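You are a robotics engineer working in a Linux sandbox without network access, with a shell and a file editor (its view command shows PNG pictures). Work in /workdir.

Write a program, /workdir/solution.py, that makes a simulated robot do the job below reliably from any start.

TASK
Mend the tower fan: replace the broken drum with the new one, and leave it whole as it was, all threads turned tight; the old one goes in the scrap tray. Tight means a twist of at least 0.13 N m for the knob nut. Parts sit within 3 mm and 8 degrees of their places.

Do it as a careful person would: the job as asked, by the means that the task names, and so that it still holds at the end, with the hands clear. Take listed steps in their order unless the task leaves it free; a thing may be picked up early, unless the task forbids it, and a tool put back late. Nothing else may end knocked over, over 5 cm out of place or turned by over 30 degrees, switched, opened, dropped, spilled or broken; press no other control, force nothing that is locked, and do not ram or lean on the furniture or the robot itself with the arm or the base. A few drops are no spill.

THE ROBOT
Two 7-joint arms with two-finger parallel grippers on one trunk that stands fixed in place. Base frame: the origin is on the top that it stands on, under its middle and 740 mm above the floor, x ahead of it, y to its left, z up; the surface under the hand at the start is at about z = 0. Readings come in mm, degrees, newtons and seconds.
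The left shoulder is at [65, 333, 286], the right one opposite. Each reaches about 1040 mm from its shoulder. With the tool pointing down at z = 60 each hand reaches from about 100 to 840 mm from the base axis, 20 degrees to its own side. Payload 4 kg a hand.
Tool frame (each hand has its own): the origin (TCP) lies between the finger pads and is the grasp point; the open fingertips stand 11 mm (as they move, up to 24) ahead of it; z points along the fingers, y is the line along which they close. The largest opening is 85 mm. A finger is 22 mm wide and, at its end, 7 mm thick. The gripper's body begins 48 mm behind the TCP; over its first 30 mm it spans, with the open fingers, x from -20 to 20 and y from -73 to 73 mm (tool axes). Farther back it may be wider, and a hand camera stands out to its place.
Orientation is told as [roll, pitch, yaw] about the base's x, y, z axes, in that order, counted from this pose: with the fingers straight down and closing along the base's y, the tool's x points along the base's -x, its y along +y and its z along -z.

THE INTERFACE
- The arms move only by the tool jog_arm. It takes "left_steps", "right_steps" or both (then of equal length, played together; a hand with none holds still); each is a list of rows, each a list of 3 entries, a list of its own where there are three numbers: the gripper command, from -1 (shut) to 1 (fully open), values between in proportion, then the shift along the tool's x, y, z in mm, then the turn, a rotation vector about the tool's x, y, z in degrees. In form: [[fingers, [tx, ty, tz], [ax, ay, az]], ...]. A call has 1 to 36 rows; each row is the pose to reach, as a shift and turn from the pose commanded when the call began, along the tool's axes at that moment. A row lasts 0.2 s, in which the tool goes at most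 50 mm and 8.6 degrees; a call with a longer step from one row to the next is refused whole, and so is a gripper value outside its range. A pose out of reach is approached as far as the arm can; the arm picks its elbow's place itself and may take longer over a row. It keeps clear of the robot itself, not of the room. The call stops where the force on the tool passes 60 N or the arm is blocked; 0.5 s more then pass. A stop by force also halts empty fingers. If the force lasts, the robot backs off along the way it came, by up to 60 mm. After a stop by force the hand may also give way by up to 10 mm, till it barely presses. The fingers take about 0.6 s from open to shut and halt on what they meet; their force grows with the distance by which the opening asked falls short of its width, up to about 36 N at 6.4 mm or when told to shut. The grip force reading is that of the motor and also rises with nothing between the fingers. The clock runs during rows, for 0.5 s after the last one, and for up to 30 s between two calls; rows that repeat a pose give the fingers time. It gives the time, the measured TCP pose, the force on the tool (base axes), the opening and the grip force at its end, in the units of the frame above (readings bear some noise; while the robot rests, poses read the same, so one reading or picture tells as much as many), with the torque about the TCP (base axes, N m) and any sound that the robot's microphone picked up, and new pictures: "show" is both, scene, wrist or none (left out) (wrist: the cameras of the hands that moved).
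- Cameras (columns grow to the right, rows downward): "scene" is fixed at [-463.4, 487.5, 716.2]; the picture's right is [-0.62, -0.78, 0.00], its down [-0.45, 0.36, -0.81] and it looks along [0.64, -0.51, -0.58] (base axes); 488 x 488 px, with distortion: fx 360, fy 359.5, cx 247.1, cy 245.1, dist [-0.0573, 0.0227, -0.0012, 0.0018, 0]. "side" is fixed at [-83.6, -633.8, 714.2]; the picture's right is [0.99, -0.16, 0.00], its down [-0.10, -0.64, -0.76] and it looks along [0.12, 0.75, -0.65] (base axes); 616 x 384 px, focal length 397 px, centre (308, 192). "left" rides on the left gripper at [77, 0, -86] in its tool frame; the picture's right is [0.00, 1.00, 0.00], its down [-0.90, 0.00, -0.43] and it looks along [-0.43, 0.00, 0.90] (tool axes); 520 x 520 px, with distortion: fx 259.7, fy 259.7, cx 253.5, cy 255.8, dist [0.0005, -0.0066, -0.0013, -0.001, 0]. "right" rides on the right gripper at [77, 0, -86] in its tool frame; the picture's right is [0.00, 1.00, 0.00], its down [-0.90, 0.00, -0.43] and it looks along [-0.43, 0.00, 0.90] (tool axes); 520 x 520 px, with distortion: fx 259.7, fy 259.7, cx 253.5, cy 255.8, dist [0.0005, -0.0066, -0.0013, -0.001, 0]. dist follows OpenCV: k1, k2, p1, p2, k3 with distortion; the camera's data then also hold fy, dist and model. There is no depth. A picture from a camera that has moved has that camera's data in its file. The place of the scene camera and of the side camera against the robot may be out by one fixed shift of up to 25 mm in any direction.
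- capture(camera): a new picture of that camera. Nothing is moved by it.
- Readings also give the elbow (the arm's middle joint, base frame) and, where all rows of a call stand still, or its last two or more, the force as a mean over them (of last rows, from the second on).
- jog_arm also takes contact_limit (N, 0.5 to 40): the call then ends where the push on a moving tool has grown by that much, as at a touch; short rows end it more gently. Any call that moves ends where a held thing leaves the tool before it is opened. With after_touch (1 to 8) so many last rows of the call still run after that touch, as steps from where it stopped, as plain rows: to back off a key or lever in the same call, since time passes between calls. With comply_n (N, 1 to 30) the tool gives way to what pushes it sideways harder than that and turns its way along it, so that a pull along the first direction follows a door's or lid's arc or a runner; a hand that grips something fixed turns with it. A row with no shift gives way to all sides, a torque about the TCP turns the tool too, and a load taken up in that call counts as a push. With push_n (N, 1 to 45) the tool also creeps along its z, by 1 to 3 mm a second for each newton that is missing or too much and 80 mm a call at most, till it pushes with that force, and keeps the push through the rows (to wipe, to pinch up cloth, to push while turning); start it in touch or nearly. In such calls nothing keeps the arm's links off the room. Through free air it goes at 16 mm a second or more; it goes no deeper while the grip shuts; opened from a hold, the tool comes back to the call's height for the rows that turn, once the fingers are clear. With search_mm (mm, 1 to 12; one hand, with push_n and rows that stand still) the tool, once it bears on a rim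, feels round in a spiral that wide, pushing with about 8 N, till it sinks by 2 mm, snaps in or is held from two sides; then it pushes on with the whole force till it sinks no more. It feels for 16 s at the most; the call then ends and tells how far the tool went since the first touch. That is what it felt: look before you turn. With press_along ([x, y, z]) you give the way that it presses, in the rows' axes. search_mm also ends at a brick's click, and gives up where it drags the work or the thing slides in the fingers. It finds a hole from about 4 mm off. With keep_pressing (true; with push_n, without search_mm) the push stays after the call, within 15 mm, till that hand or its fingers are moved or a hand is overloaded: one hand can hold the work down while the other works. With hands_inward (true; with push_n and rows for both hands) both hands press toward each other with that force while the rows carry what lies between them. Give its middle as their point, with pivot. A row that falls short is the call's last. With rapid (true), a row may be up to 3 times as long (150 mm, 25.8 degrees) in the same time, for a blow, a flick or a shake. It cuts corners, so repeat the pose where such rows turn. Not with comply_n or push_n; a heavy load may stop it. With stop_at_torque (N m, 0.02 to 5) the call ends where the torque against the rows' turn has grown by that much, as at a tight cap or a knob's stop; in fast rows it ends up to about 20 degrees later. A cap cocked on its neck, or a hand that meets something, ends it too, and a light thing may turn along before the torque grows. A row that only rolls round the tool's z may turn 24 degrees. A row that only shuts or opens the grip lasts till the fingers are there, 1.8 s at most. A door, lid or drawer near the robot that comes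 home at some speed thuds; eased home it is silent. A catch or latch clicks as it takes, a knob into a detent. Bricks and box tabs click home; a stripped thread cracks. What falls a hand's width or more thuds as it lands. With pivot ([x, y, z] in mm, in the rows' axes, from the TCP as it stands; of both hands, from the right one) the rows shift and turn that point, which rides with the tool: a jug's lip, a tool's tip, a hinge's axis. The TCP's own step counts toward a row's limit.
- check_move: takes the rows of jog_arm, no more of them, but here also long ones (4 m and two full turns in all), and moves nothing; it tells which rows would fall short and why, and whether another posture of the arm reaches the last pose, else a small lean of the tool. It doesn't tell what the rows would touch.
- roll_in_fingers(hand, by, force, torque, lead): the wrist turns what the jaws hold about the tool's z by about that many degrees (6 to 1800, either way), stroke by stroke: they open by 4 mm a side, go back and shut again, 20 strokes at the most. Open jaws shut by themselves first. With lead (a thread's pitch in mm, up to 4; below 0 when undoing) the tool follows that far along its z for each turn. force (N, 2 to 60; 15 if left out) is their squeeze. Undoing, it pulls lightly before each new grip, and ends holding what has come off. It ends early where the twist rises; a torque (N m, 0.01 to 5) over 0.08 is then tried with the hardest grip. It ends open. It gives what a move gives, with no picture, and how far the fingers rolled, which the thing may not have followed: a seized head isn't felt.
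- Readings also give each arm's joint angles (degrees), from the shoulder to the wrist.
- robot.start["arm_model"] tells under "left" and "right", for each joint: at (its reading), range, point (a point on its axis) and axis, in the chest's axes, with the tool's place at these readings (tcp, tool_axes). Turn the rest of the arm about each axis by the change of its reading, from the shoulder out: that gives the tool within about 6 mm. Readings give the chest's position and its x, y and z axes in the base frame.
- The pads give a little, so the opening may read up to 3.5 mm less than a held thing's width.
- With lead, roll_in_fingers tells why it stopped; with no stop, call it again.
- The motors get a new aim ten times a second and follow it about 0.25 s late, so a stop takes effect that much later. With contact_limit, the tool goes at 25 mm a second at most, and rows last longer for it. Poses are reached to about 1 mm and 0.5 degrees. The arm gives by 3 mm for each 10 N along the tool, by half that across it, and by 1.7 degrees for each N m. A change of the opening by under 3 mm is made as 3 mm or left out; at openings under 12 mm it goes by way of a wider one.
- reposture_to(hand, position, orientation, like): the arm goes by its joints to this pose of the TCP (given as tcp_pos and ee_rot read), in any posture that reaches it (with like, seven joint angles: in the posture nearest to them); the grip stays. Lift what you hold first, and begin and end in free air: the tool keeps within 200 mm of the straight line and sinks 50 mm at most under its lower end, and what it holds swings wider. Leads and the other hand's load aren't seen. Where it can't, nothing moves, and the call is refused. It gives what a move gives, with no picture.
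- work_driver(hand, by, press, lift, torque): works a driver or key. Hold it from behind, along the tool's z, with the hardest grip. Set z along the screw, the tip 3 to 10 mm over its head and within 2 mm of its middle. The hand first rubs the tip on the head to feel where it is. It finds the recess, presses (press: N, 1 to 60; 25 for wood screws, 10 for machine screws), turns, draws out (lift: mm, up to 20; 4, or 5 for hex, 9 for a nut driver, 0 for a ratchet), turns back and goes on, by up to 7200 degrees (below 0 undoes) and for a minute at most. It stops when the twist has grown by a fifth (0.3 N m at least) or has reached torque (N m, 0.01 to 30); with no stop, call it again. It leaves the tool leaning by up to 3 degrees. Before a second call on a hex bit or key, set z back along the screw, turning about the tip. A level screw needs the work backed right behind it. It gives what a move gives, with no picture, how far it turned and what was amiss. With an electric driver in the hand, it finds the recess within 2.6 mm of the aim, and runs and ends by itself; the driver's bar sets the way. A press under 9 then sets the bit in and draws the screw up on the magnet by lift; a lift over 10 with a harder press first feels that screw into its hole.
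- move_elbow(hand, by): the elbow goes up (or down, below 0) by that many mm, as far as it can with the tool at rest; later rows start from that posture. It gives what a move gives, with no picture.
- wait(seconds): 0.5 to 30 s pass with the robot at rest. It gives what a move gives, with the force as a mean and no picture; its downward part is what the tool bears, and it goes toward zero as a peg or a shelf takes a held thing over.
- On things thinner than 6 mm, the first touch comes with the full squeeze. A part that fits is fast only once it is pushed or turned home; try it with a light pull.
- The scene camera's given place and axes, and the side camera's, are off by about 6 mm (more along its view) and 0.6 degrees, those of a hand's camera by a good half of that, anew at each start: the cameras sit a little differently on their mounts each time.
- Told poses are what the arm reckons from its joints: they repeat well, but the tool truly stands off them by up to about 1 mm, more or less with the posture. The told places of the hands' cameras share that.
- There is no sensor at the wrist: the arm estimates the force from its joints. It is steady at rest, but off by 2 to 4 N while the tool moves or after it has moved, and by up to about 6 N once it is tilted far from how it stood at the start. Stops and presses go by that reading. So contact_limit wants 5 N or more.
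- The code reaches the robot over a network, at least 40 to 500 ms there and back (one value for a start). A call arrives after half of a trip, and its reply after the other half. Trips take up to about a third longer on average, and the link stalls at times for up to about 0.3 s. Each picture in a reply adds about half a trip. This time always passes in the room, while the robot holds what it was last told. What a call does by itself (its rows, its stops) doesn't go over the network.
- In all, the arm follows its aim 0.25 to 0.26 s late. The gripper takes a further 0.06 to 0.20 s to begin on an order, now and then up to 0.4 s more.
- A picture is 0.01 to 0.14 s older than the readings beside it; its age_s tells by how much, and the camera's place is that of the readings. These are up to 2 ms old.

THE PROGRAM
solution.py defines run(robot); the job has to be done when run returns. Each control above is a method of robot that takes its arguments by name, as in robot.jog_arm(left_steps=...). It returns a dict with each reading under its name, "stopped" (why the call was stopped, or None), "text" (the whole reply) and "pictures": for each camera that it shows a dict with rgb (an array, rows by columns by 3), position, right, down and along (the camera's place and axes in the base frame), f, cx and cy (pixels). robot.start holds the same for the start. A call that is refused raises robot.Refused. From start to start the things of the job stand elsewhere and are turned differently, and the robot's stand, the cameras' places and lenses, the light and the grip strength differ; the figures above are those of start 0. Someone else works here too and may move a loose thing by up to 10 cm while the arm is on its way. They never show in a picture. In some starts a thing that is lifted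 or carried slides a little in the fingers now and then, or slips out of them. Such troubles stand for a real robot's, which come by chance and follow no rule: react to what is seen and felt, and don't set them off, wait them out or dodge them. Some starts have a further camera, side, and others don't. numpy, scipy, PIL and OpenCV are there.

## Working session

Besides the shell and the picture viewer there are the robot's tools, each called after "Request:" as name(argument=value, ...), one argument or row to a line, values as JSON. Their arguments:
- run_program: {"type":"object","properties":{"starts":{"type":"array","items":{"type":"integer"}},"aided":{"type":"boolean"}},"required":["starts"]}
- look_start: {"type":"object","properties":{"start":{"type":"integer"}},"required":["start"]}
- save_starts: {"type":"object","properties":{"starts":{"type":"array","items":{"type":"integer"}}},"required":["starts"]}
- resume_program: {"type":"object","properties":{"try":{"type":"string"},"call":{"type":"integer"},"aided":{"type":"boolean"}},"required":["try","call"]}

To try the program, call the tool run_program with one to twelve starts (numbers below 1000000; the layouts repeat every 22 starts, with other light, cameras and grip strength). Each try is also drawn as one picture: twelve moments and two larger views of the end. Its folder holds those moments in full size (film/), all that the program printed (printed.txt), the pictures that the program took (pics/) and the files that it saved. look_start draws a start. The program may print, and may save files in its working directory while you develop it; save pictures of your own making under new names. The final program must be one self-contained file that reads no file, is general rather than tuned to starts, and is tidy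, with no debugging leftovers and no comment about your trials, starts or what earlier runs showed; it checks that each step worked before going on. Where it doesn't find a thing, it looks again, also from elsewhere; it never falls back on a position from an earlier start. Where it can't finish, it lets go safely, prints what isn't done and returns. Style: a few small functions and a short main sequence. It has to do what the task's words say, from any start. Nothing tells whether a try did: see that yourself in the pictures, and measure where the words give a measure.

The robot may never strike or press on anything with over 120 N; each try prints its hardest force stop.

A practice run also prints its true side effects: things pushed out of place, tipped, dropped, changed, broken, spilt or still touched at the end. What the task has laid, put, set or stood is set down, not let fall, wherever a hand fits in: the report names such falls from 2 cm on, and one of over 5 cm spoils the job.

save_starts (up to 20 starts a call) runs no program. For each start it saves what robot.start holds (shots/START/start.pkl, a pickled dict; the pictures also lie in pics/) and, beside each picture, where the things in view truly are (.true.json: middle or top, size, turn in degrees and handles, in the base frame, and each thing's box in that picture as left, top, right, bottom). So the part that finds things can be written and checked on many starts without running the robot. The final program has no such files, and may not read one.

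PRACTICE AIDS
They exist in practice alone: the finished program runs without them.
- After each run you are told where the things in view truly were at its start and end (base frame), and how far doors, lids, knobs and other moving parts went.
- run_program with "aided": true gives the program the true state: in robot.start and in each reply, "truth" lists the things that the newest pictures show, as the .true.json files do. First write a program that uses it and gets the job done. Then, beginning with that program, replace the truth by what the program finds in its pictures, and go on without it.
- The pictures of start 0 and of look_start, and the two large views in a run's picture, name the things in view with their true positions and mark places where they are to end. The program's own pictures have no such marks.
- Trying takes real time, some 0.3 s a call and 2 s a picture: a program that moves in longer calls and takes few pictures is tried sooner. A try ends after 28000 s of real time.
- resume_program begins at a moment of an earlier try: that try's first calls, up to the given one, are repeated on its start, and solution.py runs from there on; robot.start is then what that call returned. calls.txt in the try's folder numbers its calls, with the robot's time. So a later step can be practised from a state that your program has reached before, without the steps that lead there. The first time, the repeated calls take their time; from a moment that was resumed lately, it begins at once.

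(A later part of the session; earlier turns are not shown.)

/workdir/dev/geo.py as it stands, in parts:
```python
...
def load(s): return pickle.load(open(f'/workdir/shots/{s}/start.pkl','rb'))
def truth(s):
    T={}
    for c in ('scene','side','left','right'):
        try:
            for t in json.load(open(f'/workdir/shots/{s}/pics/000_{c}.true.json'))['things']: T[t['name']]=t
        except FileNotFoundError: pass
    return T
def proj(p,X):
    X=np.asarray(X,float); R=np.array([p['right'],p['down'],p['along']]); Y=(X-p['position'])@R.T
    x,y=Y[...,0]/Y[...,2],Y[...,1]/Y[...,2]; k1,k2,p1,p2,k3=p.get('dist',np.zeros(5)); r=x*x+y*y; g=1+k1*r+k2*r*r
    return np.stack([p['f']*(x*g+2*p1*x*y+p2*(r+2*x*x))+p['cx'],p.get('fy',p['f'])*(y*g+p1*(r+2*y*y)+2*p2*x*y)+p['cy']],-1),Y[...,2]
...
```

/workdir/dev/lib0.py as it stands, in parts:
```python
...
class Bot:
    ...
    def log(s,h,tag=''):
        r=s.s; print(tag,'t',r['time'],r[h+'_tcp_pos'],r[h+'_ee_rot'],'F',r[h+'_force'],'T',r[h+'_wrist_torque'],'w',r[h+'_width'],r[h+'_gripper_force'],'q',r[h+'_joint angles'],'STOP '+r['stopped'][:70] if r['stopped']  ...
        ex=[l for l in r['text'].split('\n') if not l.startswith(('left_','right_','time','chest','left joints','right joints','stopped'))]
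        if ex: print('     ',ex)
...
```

Request:
run_program(
  starts=[0,1,3,7],
  aided=true,
)

```text
start 0: the program ran to its end; ended at 13 s after 7 calls; force stops 0; side effects: none; picture: runs/014_start0/film.png
truly, at the start (base frame, mm): tower fan foot middle [159.0, 67.0, 74.0], turned -62.0 degrees; drum middle [112.0, 232.0, 45.0], turned -49.0 degrees; louvre sleeve middle [159.0, 67.0, 75.0], turned -62.0 degrees; top plate middle [159.0, 67.0, 131.0], turned -62.0 degrees; knob nut middle [159.0, 67.0, 147.0], turned -62.0 degrees; broken drum middle [159.0, 67.0, 76.0], turned -62.0 degrees; scrap tray top [31.0, -187.0, 4.0], turned -79.0 degrees; tower fan leaflet middle [393.0, 262.0, 133.0], turned -74.0 degrees; blower drum carton middle [450.0, -320.0, 55.0], turned -88.0 degrees
truly, at the end (base frame, mm): tower fan foot middle [159.0, 67.0, 74.0], turned -62.0 degrees; drum middle [112.0, 232.0, 45.0], turned -49.0 degrees; louvre sleeve middle [159.0, 67.0, 75.0], turned -62.0 degrees; top plate middle [159.0, 67.0, 131.0], turned -62.0 degrees; knob nut middle [159.0, 67.0, 147.0], turned -62.0 degrees; broken drum middle [159.0, 67.0, 76.0], turned -62.0 degrees; scrap tray top [31.0, -187.0, 4.0], turned -79.0 degrees; tower fan leaflet middle [393.0, 262.0, 133.0], turned -74.0 degrees; blower drum carton middle [450.0, -320.0, 55.0], turned -88.0 degrees
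elbow t 1.0 [376.5, -4.0, 286.6] [-0.1, 0.0, -0.2] F [-0.1, -0.1, 0.0] T [0.01, -0.01, 0.0] w 85.3 0.0 q [44.7, 21.1, -1.5, 84.1, 0.6, 74.9, 133.6] 
      ['right hand out of reach, approached as far as the arm can: row 1']
ok 0.46 {'stopped': None, 'text': 'every row is in reach', 'every row is in reach': '', 'pictures': {}}
mast 1.79 {'stopped': None, 'text': "right hand would fall short: row 19, 20, 21 (row 19: the arm would meet the robot's body; short by 4.0 mm and 0.0 degrees; no clear posture reaches the last pose from here)", 'right hand would fall short': "row 19, 20, 21 (row 19: the arm would meet the robot's body; short by 4.0 mm and 0.0 degrees; no clear posture reaches the last pose from here)", 'pictures': {}}
far 1.01 {'stopped': None, 'text': 'right hand would fall short: row 1 (row 1: joint 4 at its end (1 is at the shoulder); short by 264.0 mm and 0.0 degrees; no clear posture reaches the last pose from here)', 'right hand would fall short': 'row 1 (row 1: joint 4 at its end (1 is at the shoulder); short by 264.0 mm and 0.0 degrees; no clear posture reaches the last pose from here)', 'pictures': {}}
real 1798171331.362658 1798171351.4834738

start 1: the program ran to its end; ended at 13 s after 7 calls; force stops 0; side effects: none; picture: runs/014_start1/film.png
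truly, at the start (base frame, mm): tower fan foot middle [254.0, 89.0, 74.0], turned -174.0 degrees; drum middle [217.0, -101.0, 45.0], turned -71.0 degrees; louvre sleeve middle [254.0, 89.0, 75.0], turned -174.0 degrees; top plate middle [254.0, 89.0, 131.0], turned -174.0 degrees; knob nut middle [254.0, 89.0, 147.0], turned -174.0 degrees; broken drum middle [254.0, 89.0, 76.0], turned -174.0 degrees; scrap tray top [74.0, -174.0, 4.0], turned -70.0 degrees; tower fan leaflet middle [487.0, 24.0, 133.0], turned -84.0 degrees; scrap tray middle [74.0, -174.0, 14.0], turned -70.0 degrees
truly, at the end (base frame, mm): tower fan foot middle [254.0, 89.0, 74.0], turned -174.0 degrees; drum middle [217.0, -101.0, 45.0], turned -71.0 degrees; louvre sleeve middle [254.0, 89.0, 75.0], turned -174.0 degrees; top plate middle [254.0, 89.0, 131.0], turned -174.0 degrees; knob nut middle [254.0, 89.0, 147.0], turned -174.0 degrees; broken drum middle [254.0, 89.0, 76.0], turned -174.0 degrees; scrap tray top [74.0, -174.0, 4.0], turned -70.0 degrees; tower fan leaflet middle [487.0, 24.0, 133.0], turned -84.0 degrees; scrap tray middle [74.0, -174.0, 14.0], turned -70.0 degrees
elbow t 1.0 [368.4, -75.5, 326.6] [0.0, 0.0, 0.0] F [0.1, 0.0, -0.1] T [0.01, 0.02, 0.01] w 85.2 0.1 q [28.5, 13.2, -13.9, 88.1, 3.2, 79.0, 137.3] 
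      ['right hand out of reach, approached as far as the arm can: row 1']
ok 0.43 {'stopped': None, 'text': 'every row is in reach', 'every row is in reach': '', 'pictures': {}}
mast 1.77 {'stopped': None, 'text': "right hand would fall short: row 19, 20, 21 (row 19: the arm would meet the robot's body; short by 4.0 mm and 0.0 degrees; no clear posture reaches the last pose from here)", 'right hand would fall short': "row 19, 20, 21 (row 19: the arm would meet the robot's body; short by 4.0 mm and 0.0 degrees; no clear posture reaches the last pose from here)", 'pictures': {}}
far 0.91 {'stopped': None, 'text': 'right hand would fall short: row 1 (row 1: the arm is stretched; short by 260.0 mm and 0.0 degrees; no clear posture reaches the last pose from here)', 'right hand would fall short': 'row 1 (row 1: the arm is stretched; short by 260.0 mm and 0.0 degrees; no clear posture reaches the last pose from here)', 'pictures': {}}
real 1798171331.1131146 1798171350.4738033

start 3: the program ran to its end; ended at 12 s after 7 calls; force stops 0; side effects: none; picture: runs/014_start3/film.png
truly, at the start (base frame, mm): tower fan foot middle [233.0, -200.0, 74.0], turned -23.0 degrees; drum middle [49.0, -152.0, 45.0], turned 145.0 degrees; louvre sleeve middle [233.0, -200.0, 75.0], turned -23.0 degrees; top plate middle [233.0, -200.0, 131.0], turned -23.0 degrees; knob nut middle [233.0, -200.0, 147.0], turned -23.0 degrees; broken drum middle [233.0, -200.0, 76.0], turned -23.0 degrees; scrap tray top [363.0, -390.0, 4.0], turned 171.0 degrees; tower fan leaflet middle [395.0, -86.0, 133.0], turned -49.0 degrees; scrap tray middle [363.0, -390.0, 14.0], turned 171.0 degrees
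truly, at the end (base frame, mm): tower fan foot middle [233.0, -200.0, 74.0], turned -23.0 degrees; drum middle [49.0, -152.0, 45.0], turned 145.0 degrees; louvre sleeve middle [233.0, -200.0, 75.0], turned -23.0 degrees; top plate middle [233.0, -200.0, 131.0], turned -23.0 degrees; knob nut middle [233.0, -200.0, 147.0], turned -23.0 degrees; broken drum middle [233.0, -200.0, 76.0], turned -23.0 degrees; scrap tray top [363.0, -390.0, 4.0], turned 171.0 degrees; tower fan leaflet middle [395.0, -86.0, 133.0], turned -49.0 degrees; scrap tray middle [363.0, -390.0, 14.0], turned 171.0 degrees
elbow t 0.9 [396.4, -479.5, 370.0] [0.0, 0.0, 0.1] F [0.1, -0.1, 0.0] T [0.01, 0.01, 0.0] w 85.1 0.1 q [3.6, 7.5, 32.6, 87.7, -4.1, 85.9, -150.8] 
      ['right hand out of reach, approached as far as the arm can: row 1']
ok 0.71 {'stopped': None, 'text': 'right hand would fall short: row 1 (row 1: the arm would meet the other arm; short by 167.0 mm and 0.0 degrees; no clear posture reaches the last pose from here; it does with the tool turned by [-15.0, 0.0, 0.0] degrees about the base axes)', 'right hand would fall short': 'row 1 (row 1: the arm would meet the other arm; short by 167.0 mm and 0.0 degrees; no clear posture reaches the last pose from here; it does with the tool turned by [-15.0, 0.0, 0.0] degrees about the base axes)', 'pictures': {}}
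mast 2.64 {'stopped': None, 'text': 'right hand would fall short: row 1, 2, 3, 4, 5, 6, 7, 8, 9, 10, 11, 12, 13, 14, 15, 16, 17, 18, 19, 20, 21 (row 1: the arm would meet the other arm; short by 164.0 mm and 30.0 degrees; no clear posture reaches the last pose from here)', 'right hand would fall short': 'row 1, 2, 3, 4, 5, 6, 7, 8, 9, 10, 11, 12, 13, 14, 15, 16, 17, 18, 19, 20, 21 (row 1: the arm would meet the other arm; short by 164.0 mm and 30.0 degrees; no clear posture reaches the last pose from here)', 'pictures': {}}
far 0.89 {'stopped': None, 'text': 'right hand would fall short: row 1 (row 1: the arm would meet the other arm; short by 318.0 mm and 0.0 degrees; no clear posture reaches the last pose from here)', 'right hand would fall short': 'row 1 (row 1: the arm would meet the other arm; short by 318.0 mm and 0.0 degrees; no clear posture reaches the last pose from here)', 'pictures': {}}
real 1798171333.057577 1798171353.3816495

start 7: the program ran to its end; ended at 13 s after 7 calls; force stops 0; side effects: none; picture: runs/014_start7/film.png
truly, at the start (base frame, mm): tower fan foot middle [119.0, -187.0, 74.0], turned -62.0 degrees; drum middle [215.0, -336.0, 45.0], turned 79.0 degrees; louvre sleeve middle [119.0, -187.0, 75.0], turned -62.0 degrees; top plate middle [119.0, -187.0, 131.0], turned -62.0 degrees; knob nut middle [119.0, -187.0, 147.0], turned -62.0 degrees; scrap tray top [169.0, -607.0, 4.0], turned -91.0 degrees; tower fan leaflet middle [450.0, -351.0, 133.0], turned -84.0 degrees; blower drum carton middle [500.0, -720.0, 55.0], turned -88.0 degrees
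truly, at the end (base frame, mm): tower fan foot middle [119.0, -187.0, 74.0], turned -62.0 degrees; drum middle [215.0, -336.0, 45.0], turned 79.0 degrees; louvre sleeve middle [119.0, -187.0, 75.0], turned -62.0 degrees; top plate middle [119.0, -187.0, 131.0], turned -62.0 degrees; knob nut middle [119.0, -187.0, 147.0], turned -62.0 degrees; scrap tray top [169.0, -607.0, 4.0], turned -91.0 degrees; tower fan leaflet middle [450.0, -351.0, 133.0], turned -84.0 degrees; blower drum carton middle [500.0, -720.0, 55.0], turned -88.0 degrees
elbow t 1.5 [392.5, -508.4, 403.4] [0.0, 0.0, 0.0] F [0.4, 0.0, -0.3] T [-0.01, 0.04, 0.04] w 85.1 0.0 q [1.7, 9.1, 37.1, 80.3, -5.5, 92.4, -145.2] 
      ['right hand out of reach, approached as far as the arm can: row 1']
ok 0.77 {'stopped': None, 'text': 'right hand would fall short: row 1 (row 1: the arm would meet the other arm; short by 96.0 mm and 0.0 degrees; no clear posture reaches the last pose from here; it does with the tool turned by [11.0, -11.0, 0.0] degrees about the base axes)', 'right hand would fall short': 'row 1 (row 1: the arm would meet the other arm; short by 96.0 mm and 0.0 degrees; no clear posture reaches the last pose from here; it does with the tool turned by [11.0, -11.0, 0.0] degrees about the base axes)', 'pictures': {}}
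mast 1.69 {'stopped': None, 'text': "right hand would fall short: row 19, 20, 21 (row 19: the arm would meet the robot's body; short by 4.0 mm and 0.0 degrees; no clear posture reaches the last pose from here)", 'right hand would fall short': "row 19, 20, 21 (row 19: the arm would meet the robot's body; short by 4.0 mm and 0.0 degrees; no clear posture reaches the last pose from here)", 'pictures': {}}
far 0.89 {'stopped': None, 'text': 'right hand would fall short: row 1 (row 1: joint 6, 7 at its end (1 is at the shoulder); short by 324.0 mm and 0.0 degrees; no clear posture reaches the last pose from here)', 'right hand would fall short': 'row 1 (row 1: joint 6, 7 at its end (1 is at the shoulder); short by 324.0 mm and 0.0 degrees; no clear posture reaches the last pose from here)', 'pictures': {}}
real 1798171330.9521816 1798171350.6446235
```

```bash
cd /workdir
cat > dev/ov.py <<'E'
import sys,numpy as np,cv2,json
sys.path.insert(0,'dev')
from geo import *
from scipy.optimize import least_squares
def fixcam(s,c):
    d=load(s); p=d['pictures'][c]
    th=[t for t in json.load(open(f'/workdir/shots/{s}/pics/000_{c}.true.json'))['things'] if 'box' in t and t['name'] in('drum','knob nut','top plate')]
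    def res(x):
        q=dict(p); q['position']=p['position']+x; r=[]
        for t in th:
            uv,_=proj(q,np.array(t['centre'])); b=t['box']; r+=list(uv-[(b[0]+b[2])/2,(b[1]+b[3])/2])
        return np.r_[r,x/30]
    x=least_squares(res,np.zeros(3)).x; q=dict(p); q['position']=p['position']+x; return d,q,x
if __name__=='__main__':
    ims=[]
    for s,c,ctr in [(1,'side',(0,0,100)),(5,'scene',(0,0,100)),(20,'scene',(0,0,100)),(6,'scene',(0,0,100)),(14,'scene',(0,0,100)),(16,'scene',(0,0,100))]:
        d,p,x=fixcam(s,c); K=4
        im=cv2.resize(p['rgb'][...,::-1],None,fx=K,fy=K,interpolation=cv2.INTER_CUBIC)
        def L(P,col):
            uv,_=proj(p,np.array(P,float)); cv2.polylines(im,[((uv+.5)*K).astype(np.int32)],False,col,1)
        a=np.radians(np.arange(0,361,15))
        for z in (0,40): L(np.c_[45*np.cos(a),45*np.sin(a),0*a+z],(0,255,255))
        for z in (100,): L([(-110,-30,z),(55,-30,z),(55,30,z),(-110,30,z),(-110,-30,z)],(0,0,255))
        for z in range(100,700,100): L([(-200,0,z),(-100,0,z),(0,0,z)],(255,255,0))
        for xx in (-200,-100,0): L([(xx,0,0),(xx,0,700)],(255,0,255))
        u,_=proj(p,np.array(ctr,float)); u=(u*K).astype(int)
        im=np.pad(im,((600,600),(600,600),(0,0))); ims.append(im[u[1]+600-560:u[1]+600+240,u[0]+600-300:u[0]+600+300]); print(s,x.round())
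    cv2.imwrite('pics/m.png',np.vstack([np.hstack(ims[:3]),np.hstack(ims[3:])]))
E
python3 dev/ov.py
```

```text
1 [ 4. -5. 15.]
5 [-9. -5. 34.]
20 [10.  8. 20.]
6 [-17. -35.  -8.]
14 [-15.   4.  16.]
16 [-4. -1.  3.]
```

View /workdir/pics/m.png

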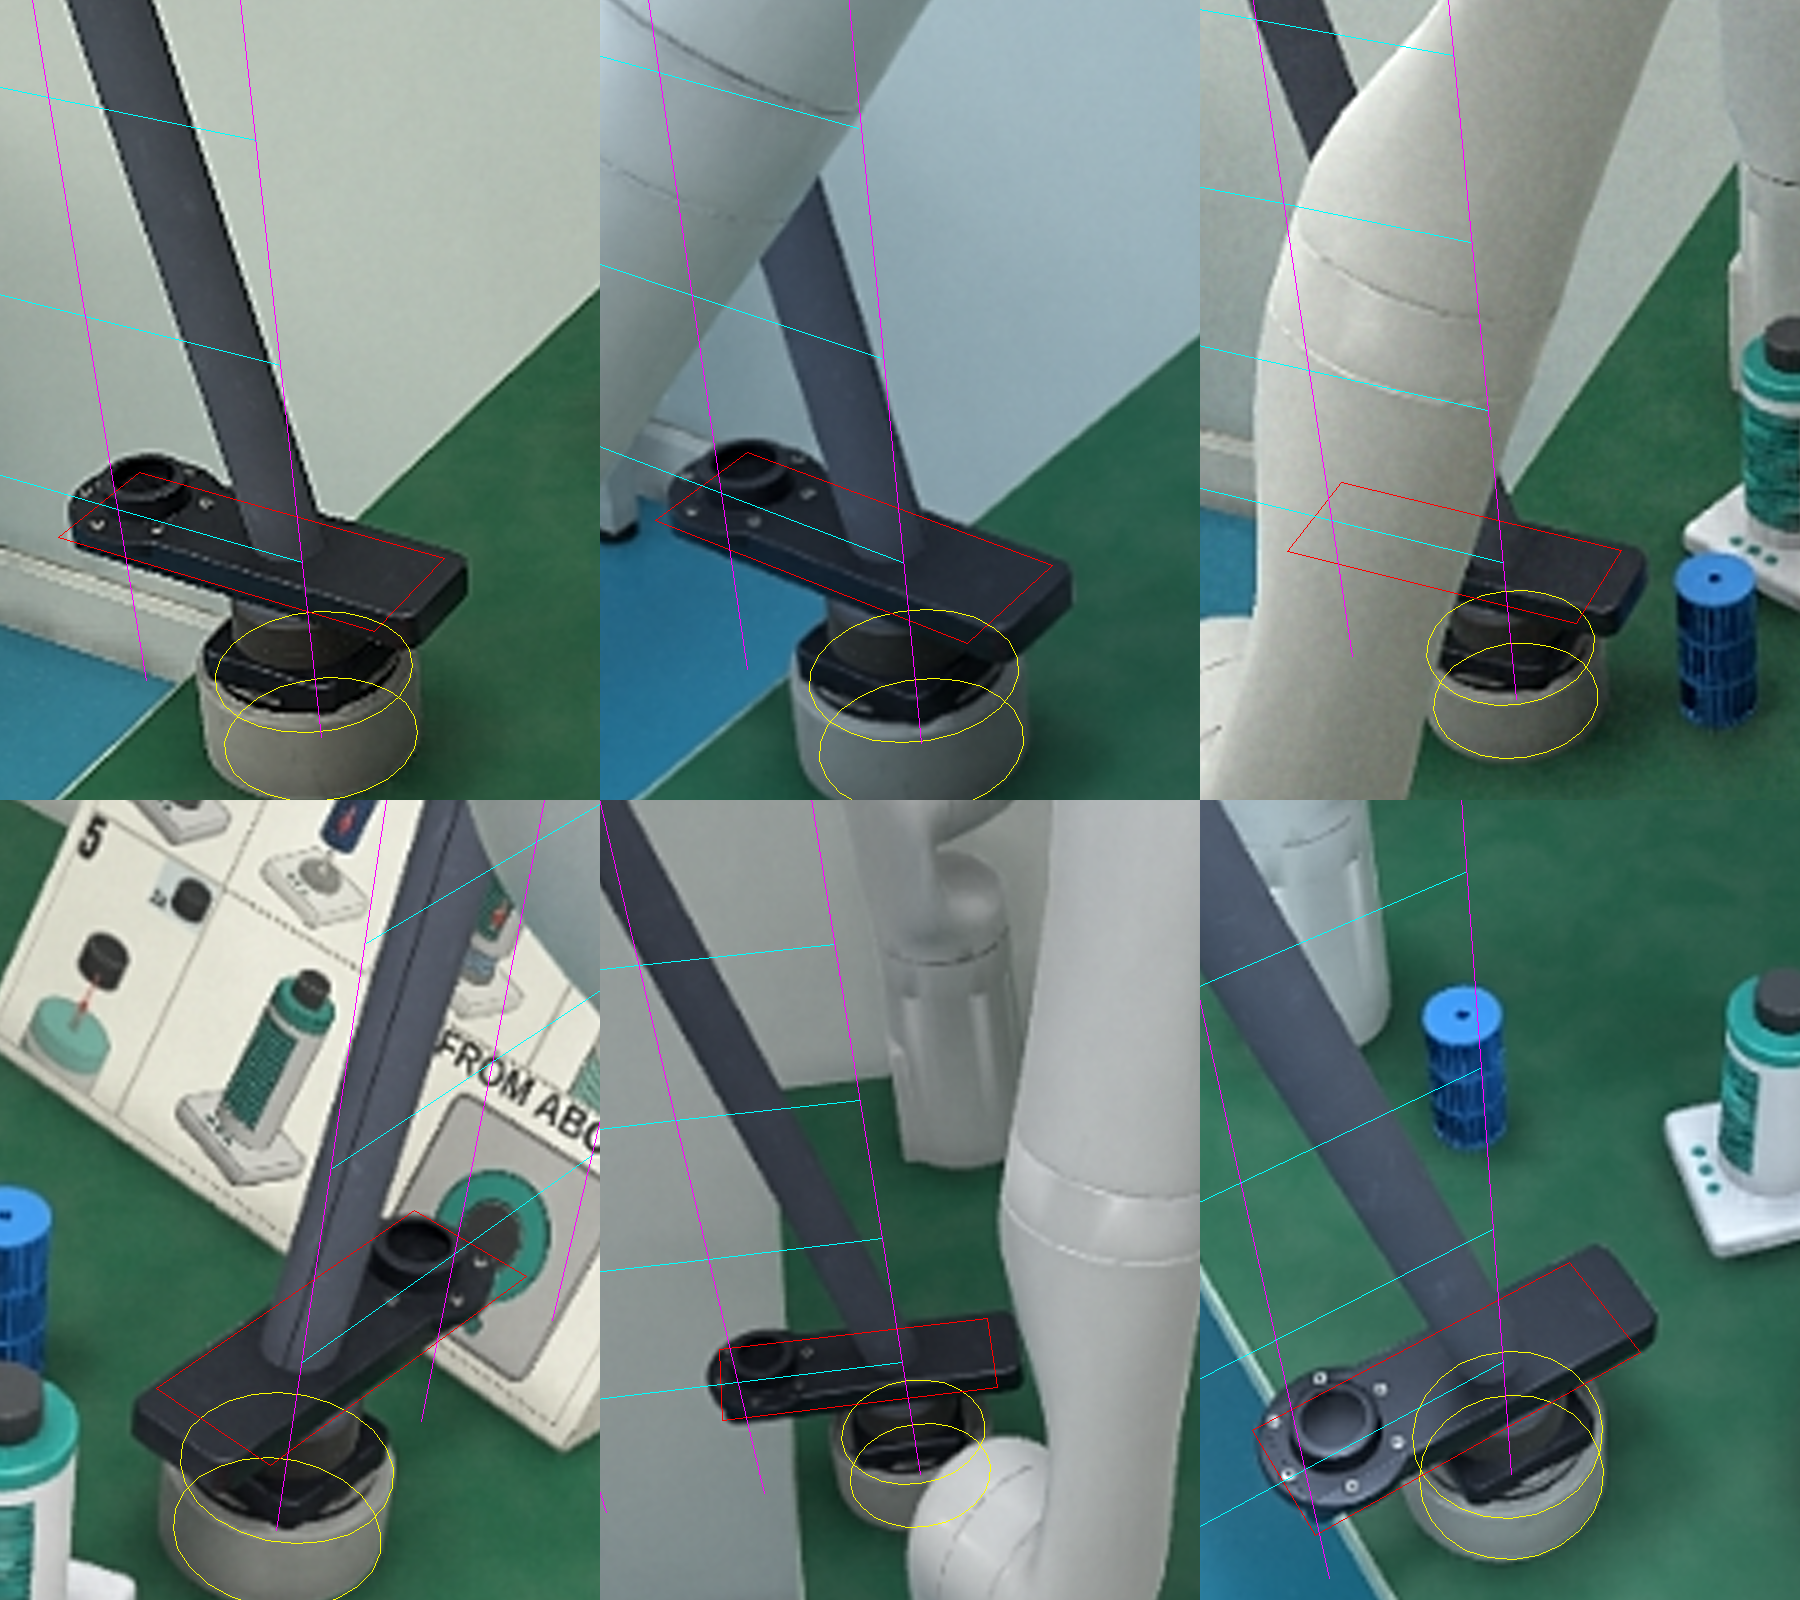

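```bash
cd /workdir; cat > dev/ov2.py <<'E'
from ov import *
R0=np.diag([-1.,1.,-1.])
def hand(w):
    S=[(0,s*y,z,r) for s in(-1,1) for y,z,r in((w/2+3,10,12),(w/2+6,-14,15),(w/4+32,-44,22),(38,-72,26))]
    return np.array(S+[(0,0,-105,44),(0,0,-150,44),(0,0,-200,44),(0,0,-255,46),(0,0,-310,52),(88,0,-96,24),(58,0,-108,14),(-48,0,-112,28),(58,25,-158,22),(58,-25,-158,22)],float)
ims=[]
for s,c,h in [(1,'side','right'),(2,'scene','left'),(9,'scene','right'),(20,'scene','right'),(8,'scene','right'),(1,'scene','right'),(4,'scene','right'),(12,'scene','right')]:
    d,p,x=fixcam(s,c); K=3
    im=cv2.resize(p['rgb'][...,::-1],None,fx=K,fy=K,interpolation=cv2.INTER_CUBIC)
    for hh in('left','right'):
        R=Rot.from_euler('xyz',d[hh+'_ee_rot'],degrees=True).as_matrix()@R0; S=hand(85); C=S[:,:3]@R.T+d[hh+'_tcp_pos']
        uv,z=proj(p,C)
        for u,zz,r in zip(uv,z,S[:,3]): cv2.circle(im,tuple(((u+.5)*K).astype(int).tolist()),int(r*p['f']/zz*K),(0,0,255),1)
        if hh==h: u0=(uv[8]*K).astype(int)
    im=np.pad(im,((900,900),(900,900),(0,0))); ims.append(im[u0[1]+900-350:u0[1]+900+300,u0[0]+900-230:u0[0]+900+230])
cv2.imwrite('pics/m.png',np.vstack([np.hstack(ims[:4]),np.hstack(ims[4:])]))
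E
python3 dev/ov2.py
```

```text
(no output)
```

View /workdir/pics/m.png

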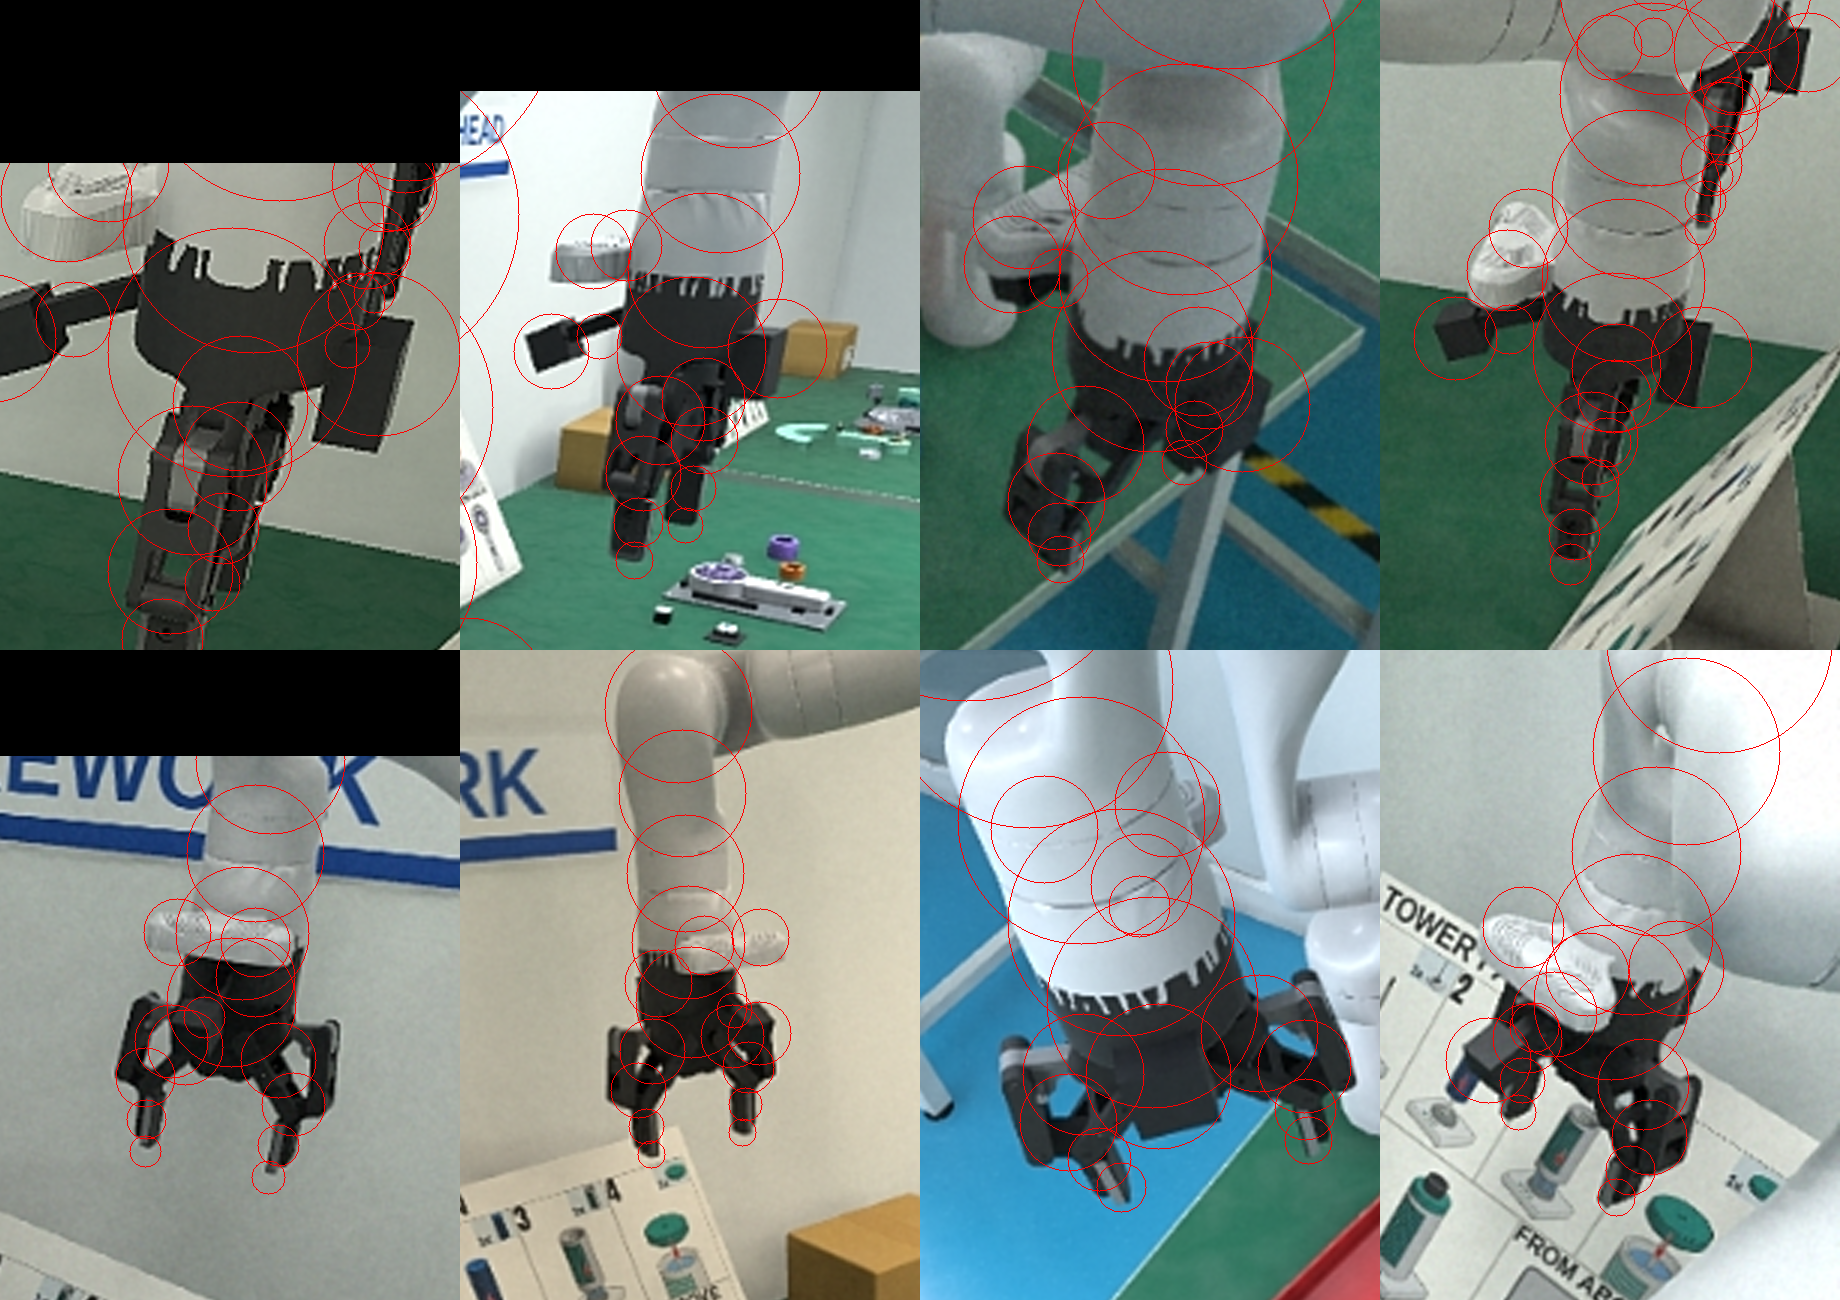

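```bash
cd /workdir; cat > dev/colstat.py <<'E'
from ov import *
np.set_printoptions(precision=2,suppress=True,linewidth=200)
def bench(rgb):
    f=cv2.GaussianBlur(rgb,(0,0),1.0).astype('f4')+4; r,g,b=f[...,0],f[...,1],f[...,2]
    m=(g>1.25*r)&(g>1.03*b)&(g>25)
    return np.median(f[m],0),m.mean(),f
for c in('scene','side','left','right'):
  print(c)
  for s in range(22):
    d=load(s); p=d['pictures'][c]
    if c in('scene','side'):
        try: d,p,x=fixcam(s,c)
        except Exception as e: continue
    B,fr,f=bench(p['rgb']); T=truth(s); out=''
    vis={t['name'] for t in json.load(open(f'/workdir/shots/{s}/pics/000_{c}.true.json'))['things'] if 'box' in t}
    a=np.radians(np.arange(0,360,30))
    for n,r,z in(('top plate',23,138),('drum',12,90),('knob nut',6,155),('tower fan foot',40,22)):
        if n not in vis: out+=' '*20; continue
        ctr=T[n]['centre']; uv,_=proj(p,np.c_[ctr[0]+r*np.cos(a),ctr[1]+r*np.sin(a),0*a+z]); uv=uv.round().astype(int)
        ok=(uv>=0).all(1)&(uv[:,0]<f.shape[1])&(uv[:,1]<f.shape[0])
        if ok.sum()<6: out+=' '*20; continue
        v=np.log(np.median(f[uv[ok,1],uv[ok,0]],0)/B); out+=' |%5.2f %5.2f %5.2f '%(v[0]-v[1],v[2]-v[1],v[1])
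    if out.strip(): print('%2d'%s,B.astype(int),'%.2f'%fr,out)
E
python3 dev/colstat.py | head -70
```

```text
scene
 0 [53 94 69] 0.27  |-0.19  0.23  0.32  |-0.12  0.72  0.31  | 0.56  0.29 -0.18  | 0.58  0.29  0.60 
 1 [52 92 65] 0.24  |-0.12  0.21  0.31  |-0.09  0.68  0.44  | 0.57  0.29 -0.20  | 0.58  0.29  0.67 
 2 [ 57 105  84] 0.29  |-0.30  0.19  0.28  |-0.15  0.66  0.43  | 0.54  0.29 -0.31  | 0.57  0.27  0.53 
 3 [44 77 64] 0.36  |-0.38  0.18  0.16  |-0.24  0.69  0.17  | 0.50  0.29 -0.32  | 0.51  0.25  0.50 
 4 [ 59 113  96] 0.32  |-0.25  0.19  0.28  |-0.13  0.60  0.39  | 0.55  0.27 -0.27  | 0.58  0.26  0.61 
 5 [45 92 76] 0.28  |-0.29  0.21  0.30  |-0.18  0.68  0.42  | 0.58  0.29 -0.27  | 0.62  0.27  0.65 
 6 [ 57 111  84] 0.34  |-0.33  0.22  0.43  |-0.12  0.69  0.37  | 0.63  0.30 -0.19  | 0.64  0.29  0.70 
 7 [39 74 60] 0.35  |-0.31  0.20  0.27  |-0.14  0.68  0.52  | 0.57  0.29 -0.19  | 0.59  0.27  0.60 
 8 [40 80 61] 0.26  |-0.40  0.22  0.44  |-0.13  0.71  0.35  | 0.63  0.30 -0.16  | 0.63  0.29  0.64 
 9 [46 86 68] 0.26  |-0.28  0.21  0.35  |-0.16  0.68  0.48  | 0.58  0.27 -0.17  | 0.49  0.26  0.66 
10 [45 83 66] 0.35  |-0.35  0.19  0.24  |-0.16  0.68  0.44  | 0.53  0.29 -0.23  | 0.51  0.26  0.63 
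11 [ 69 120  93] 0.33  |-0.46  0.19  0.23  |-0.21  0.66  0.25  | 0.50  0.27 -0.29  | 0.48  0.25  0.44 
12 [ 55 105  83] 0.22  |-0.36  0.21  0.42  |-0.16  0.69  0.32  | 0.57  0.29 -0.20  | 0.59  0.27  0.61 
13 [58 97 74] 0.43  |-0.38  0.19  0.19  |-0.10  0.64  0.37  | 0.47  0.27 -0.26  | 0.49  0.25  0.54 
14 [49 92 72] 0.32  |-0.30  0.22  0.21  |-0.11  0.69  0.40  | 0.56  0.29 -0.28  | 0.60  0.28  0.58 
15 [ 53 107  83] 0.27  |-0.28  0.24  0.44  |-0.00  0.56  0.40  | 0.61  0.31 -0.15  | 0.66  0.28  0.68 
16 [ 50 100  81] 0.24  |-0.44  0.21  0.42  |-0.13  0.65  0.49  | 0.58  0.29 -0.16  | 0.62  0.27  0.65 
17 [46 96 77] 0.23  |-0.35  0.23  0.44  |-0.02  0.67  0.30  | 0.62  0.32 -0.18  | 0.64  0.30  0.67 
18 [41 77 60] 0.20  |-0.23  0.21  0.31  |-0.16  0.72  0.46  | 0.58  0.30 -0.23  | 0.53  0.27  0.53 
19 [48 95 75] 0.28  |-0.39  0.22  0.47  |-0.14  0.68  0.46  | 0.61  0.29 -0.09  | 0.49  0.26  0.39 
20 [48 88 68] 0.31  |-0.29  0.19  0.34  |-0.13  0.67  0.47  | 0.56  0.28 -0.19  | 0.58  0.25  0.59 
21 [50 92 73] 0.23  |-0.39  0.18  0.23  |-0.19  0.67  0.37  | 0.53  0.27 -0.35  | 0.54  0.24  0.61 
side
 0 [37 71 53] 0.16  |-0.26  0.22  0.38  |-0.11  0.74  0.35  | 0.62  0.31 -0.20  | 0.64  0.29  0.71 
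 1 [50 93 68] 0.24  |-0.30  0.21  0.36  |-0.12  0.70  0.46  | 0.58  0.29 -0.18  | 0.61  0.28  0.65 
 2 [ 61 107  91] 0.28  |-0.09  0.19  0.14  |-0.01  0.56  0.45  | 0.47  0.22 -0.15  | 0.44  0.23 -0.34 
 3 [42 88 71] 0.24  |-0.27  0.23  0.29  |-0.03  0.69  0.20  | 0.63  0.30 -0.30  | 0.68  0.29  0.69 
 4 [41 83 67] 0.17  |-0.16  0.22  0.28  | 0.04  0.68  0.33  | 0.61  0.28 -0.28  | 0.64  0.29  0.67 
 5 [ 59 108  90] 0.31  |-0.33  0.19  0.25  |-0.13  0.62  0.39  | 0.49  0.26 -0.28  | 0.48  0.24  0.54 
 6 [62 96 76] 0.24  | 0.04  0.18  0.46  |-0.06  0.58  0.44  | 0.43  0.23  0.05  | 0.43  0.22  0.60 
 7 [41 83 66] 0.19  |-0.13  0.20  0.12  |-0.06  0.69  0.33  | 0.57  0.30 -0.36  | 0.62  0.29  0.44 
 8 [44 89 69] 0.17  |-0.27  0.21  0.31  |-0.03  0.69  0.23  | 0.62  0.28 -0.23  | 0.66  0.29  0.63 
 9 [ 55 102  88] 0.18  | 0.03  0.16  0.24  | 0.05  0.56  0.42  | 0.49  0.21 -0.14  | 0.51  0.21  0.49 
10 [39 82 65] 0.23  |-0.26  0.21  0.24  |-0.13  0.73  0.37  | 0.61  0.28 -0.28  | 0.66  0.28  0.67 
11 [44 83 60] 0.19  |-0.27  0.23  0.24  |-0.15  0.73  0.30  | 0.60  0.32 -0.32  | 0.62  0.29  0.48 
12 [51 96 74] 0.21  |-0.28  0.21  0.31  |-0.16  0.71  0.29  | 0.56  0.28 -0.17  | 0.59  0.27  0.56 
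13 [49 96 69] 0.23  |-0.16  0.23  0.29  |-0.12  0.72  0.35  | 0.63  0.32 -0.27  | 0.66  0.31  0.69 
14 [40 83 68] 0.19  |-0.07  0.21  0.28  |-0.03  0.70  0.40  | 0.58  0.27 -0.14  | 0.55  0.31  0.51 
15 [ 57 107  84] 0.28  |-0.33  0.22  0.44  |-0.06  0.60  0.43  | 0.56  0.30 -0.03  | 0.56  0.26  0.72 
16 [ 64 116  92] 0.19  |-0.27  0.19  0.34  |-0.18  0.61  0.41  | 0.53  0.28 -0.14  | 0.57  0.27  0.64 
17 [50 95 73] 0.27  |-0.28  0.21  0.45  |-0.17  0.69  0.45  | 0.60  0.29 -0.07  | 0.61  0.27  0.69 
18 [34 70 55] 0.15  |-0.13  0.21  0.23  |-0.04  0.72  0.40  | 0.62  0.30 -0.31  | 0.56  0.28  0.41 
19 [43 93 76] 0.17  |-0.20  0.21  0.42  |-0.09  0.67  0.45  | 0.62  0.28 -0.11  | 0.65  0.29  0.32 
20 [40 79 57] 0.24  |-0.06  0.25  0.25  |-0.09  0.70  0.42  | 0.62  0.31 -0.16  | 0.46  0.32 -0.09 
21 [43 81 64] 0.15  |-0.29  0.18  0.28  |-0.12  0.70  0.38  | 0.56  0.28 -0.30  | 0.57  0.27  0.60 
left
 1 [45 80 60] 0.45  |-0.07  0.16  0.34                      | 0.55  0.27  0.15  | 0.56  0.26  0.59 
 2 [ 67 115  96] 0.30                      |-0.20  0.62  0.31                                         
 3 [ 58 101  88] 0.28  |-0.23  0.16  0.37                      | 0.42  0.24 -0.21  | 0.45  0.22  0.48 
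 5 [43 91 79] 0.38                                                              | 0.58  0.26  0.49 
13 [56 87 62] 0.44  |-0.22  0.20  0.42  | 0.08  0.61  0.62  | 0.51  0.27  0.02  | 0.52  0.27  0.63 
15 [ 57 106  87] 0.34  |-0.03  0.20  0.47                      | 0.52  0.26  0.09  | 0.55  0.25  0.68 
17 [51 85 63] 0.32                                                              | 0.56  0.28  0.96 
18 [45 79 66] 0.40                                                              | 0.43  0.18  0.32 
21 [56 99 82] 0.37                                                              | 0.48  0.22  0.32 
right
 1 [59 95 73] 0.41  |-0.22  0.17  0.27  | 0.00  0.59  0.44  | 0.46  0.24 -0.25  | 0.47  0.25  0.61 
 2 [51 88 71] 0.29                      |-0.04  0.60  0.48                                         
 3 [ 62 115  97] 0.43                                                              | 0.50  0.24  0.54 
 4 [ 66 116  95] 0.42  |-0.47  0.16  0.09  |-0.29  0.68  0.20                      | 0.54  0.26  0.48 
 7 [47 86 72] 0.29                      |-0.11  0.66  0.32                                         
10 [52 93 77] 0.44  |-0.23  0.19  0.07  |-0.00  0.62  0.44  | 0.49  0.27 -0.28  | 0.52  0.25  0.52 
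12 [ 76 123 101] 0.35                                                              | 0.46  0.22  0.38 
13 [ 70 108  80] 0.33  |-0.31  0.18  0.21                      | 0.48  0.26 -0.30  | 0.44  0.23  0.51 
14 [ 65 106  90] 0.25                                                              | 0.44  0.23  0.54 
15 [ 75 127 103] 0.36  | 0.03  0.18  0.39                      | 0.46  0.25 -0.15  | 0.50  0.22  0.55 
16 [ 61 112  92] 0.37  | 0.17  0.21  0.60                      | 0.52  0.27  0.00  | 0.55  0.25  0.69 
17 [60 97 76] 0.40  |-0.04  0.16  0.36                      | 0.45  0.26 -0.14  | 0.45  0.22  0.58 
18 [57 95 77] 0.42                      | 0.00  0.60  0.48                                         
```

```bash
cd /workdir; ls runs/013_start1/pics | head -30; cat runs/013_start1/pics/$(ls runs/013_start1/pics | grep json | tail -1) | cut -c1-400; echo; python3 - <<'E'
import sys; sys.path.insert(0,'dev')
from geo import *
for s in range(22):
    d=load(s); o=''
    for h,y in(('left',330),('right',-330)):
        p=np.array(d[h+'_tcp_pos']); v=p[:2]-[60,y]; dd=np.hypot(*v); dz=p[2]+23.5; D=np.hypot(dd,dz)
        lean=np.degrees(np.arctan2(dd,dz)-np.arccos((420.8**2+D*D-314.3**2)/(2*420.8*D)))
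        o+=' | %4d %4d %3d az%4d d%d lean%3d q %s'%(*p,np.degrees(np.arctan2(v[1],v[0])),dd,lean,np.round(d[h+'_joint angles']).astype(int)[[0,1,2,6]].tolist())
    print(s,o)
E
```

```text
020_right.json
020_right.png
025_right.json
025_right.png
030_right.json
030_right.png
034_right.json
034_right.png
039_right.json
039_right.png
043_right.json
043_right.png
{"position": [327.3, 63.5, 247.8], "right": [-0.3307, -0.9437, -0.0048], "down": [-0.8537, 0.297, 0.4277], "along": [-0.4022, 0.1454, -0.9039], "f": 259.7, "cx": 253.5, "cy": 255.8, "fy": 259.7, "dist": [0.0005, -0.0066, -0.0013, -0.001, 0], "model": "radial", "age_s": 0.015}

0  |  414  352 358 az   3 d354 lean  5 q [62, 15, 84, -157] |  376   -4 286 az  45 d454 lean 21 q [45, 21, -2, 134]
1  |  378  261 347 az -12 d325 lean  2 q [-55, 22, -91, 142] |  368  -75 326 az  39 d399 lean 12 q [28, 13, -14, 137]
2  |  335  496 393 az  31 d321 lean  1 q [-24, 1, 8, -148] |  371   58 342 az  51 d497 lean 25 q [52, 26, 1, 129]
3  |  369  -69 397 az -52 d505 lean 27 q [46, 28, -12, 124] |  396 -479 370 az -23 d368 lean  7 q [4, 8, 33, -151]
4  |  542  -30 287 az -36 d602 lean 43 q [33, 44, -9, 140] |  363 -445 360 az -20 d324 lean  1 q [-6, 1, 16, -158]
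5  |  393  439 338 az  18 d351 lean  5 q [19, 6, 42, -156] |  452   82 322 az  46 d569 lean 37 q [47, 37, 2, 134]
6  |  538   73 287 az -28 d542 lean 33 q [14, 36, -28, 141] |  466 -279 343 az   7 d409 lean 13 q [-40, 35, -84, 139]
7  |  459  -26 387 az -41 d535 lean 32 q [45, 32, 7, 141] |  392 -508 403 az -28 d377 lean  8 q [2, 9, 37, -145]
8  |  431  455 355 az  18 d392 lean 10 q [14, 12, 42, -152] |  459   23 368 az  41 d533 lean 31 q [36, 32, -11, 135]
9  |  372  544 382 az  34 d378 lean  8 q [-18, 9, 21, -142] |  452   76 327 az  45 d565 lean 36 q [46, 37, 0, 134]
10  |  451  -84 286 az -46 d570 lean 37 q [48, 38, 3, 134] |  306 -448 398 az -25 d273 lean -5 q [-94, -9, -56, -141]
11  |  459  -12 372 az -40 d526 lean 30 q [42, 30, 3, 140] |  380 -536 343 az -32 d381 lean  9 q [-12, 10, 26, -142]
12  |  412  629 324 az  40 d462 lean 21 q [-27, 21, 21, -133] |  375   15 287 az  47 d467 lean 22 q [46, 23, -1, 132]
13  |  370  -67 383 az -52 d504 lean 27 q [60, 27, 16, 133] |  435 -464 338 az -19 d398 lean 12 q [26, 18, 63, -143]
14  |  453  -77 315 az -46 d566 lean 36 q [58, 38, 27, 144] |  419 -452 369 az -18 d379 lean  9 q [37, 17, 76, -141]
15  |  378  261 374 az -12 d325 lean  1 q [118, -25, 76, 138] |  372  -49 352 az  41 d420 lean 14 q [34, 15, -11, 136]
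16  |  483  424 365 az  12 d433 lean 16 q [28, 23, 64, -147] |  376    0 318 az  46 d456 lean 20 q [46, 20, 0, 134]
17  |  414  351 344 az   3 d355 lean  6 q [119, -46, 68, 132] |  372  -55 312 az  41 d415 lean 15 q [34, 16, -10, 136]
18  |  352  454 409 az  23 d317 lean  0 q [-18, 0, 5, -156] |  372   50 354 az  50 d492 lean 25 q [52, 25, 3, 130]
19  |  430  456 339 az  18 d391 lean 11 q [5, 12, 31, -154] |  374   34 333 az  49 d481 lean 23 q [51, 24, 3, 132]
20  |  387  430 329 az  16 d342 lean  4 q [6, 4, 25, -160] |  374   38 309 az  49 d484 lean 24 q [50, 24, 1, 131]
21  |  351  492 377 az  29 d333 lean  2 q [-14, 2, 16, -150] |  373   43 287 az  49 d487 lean 25 q [52, 25, 4, 132]
```

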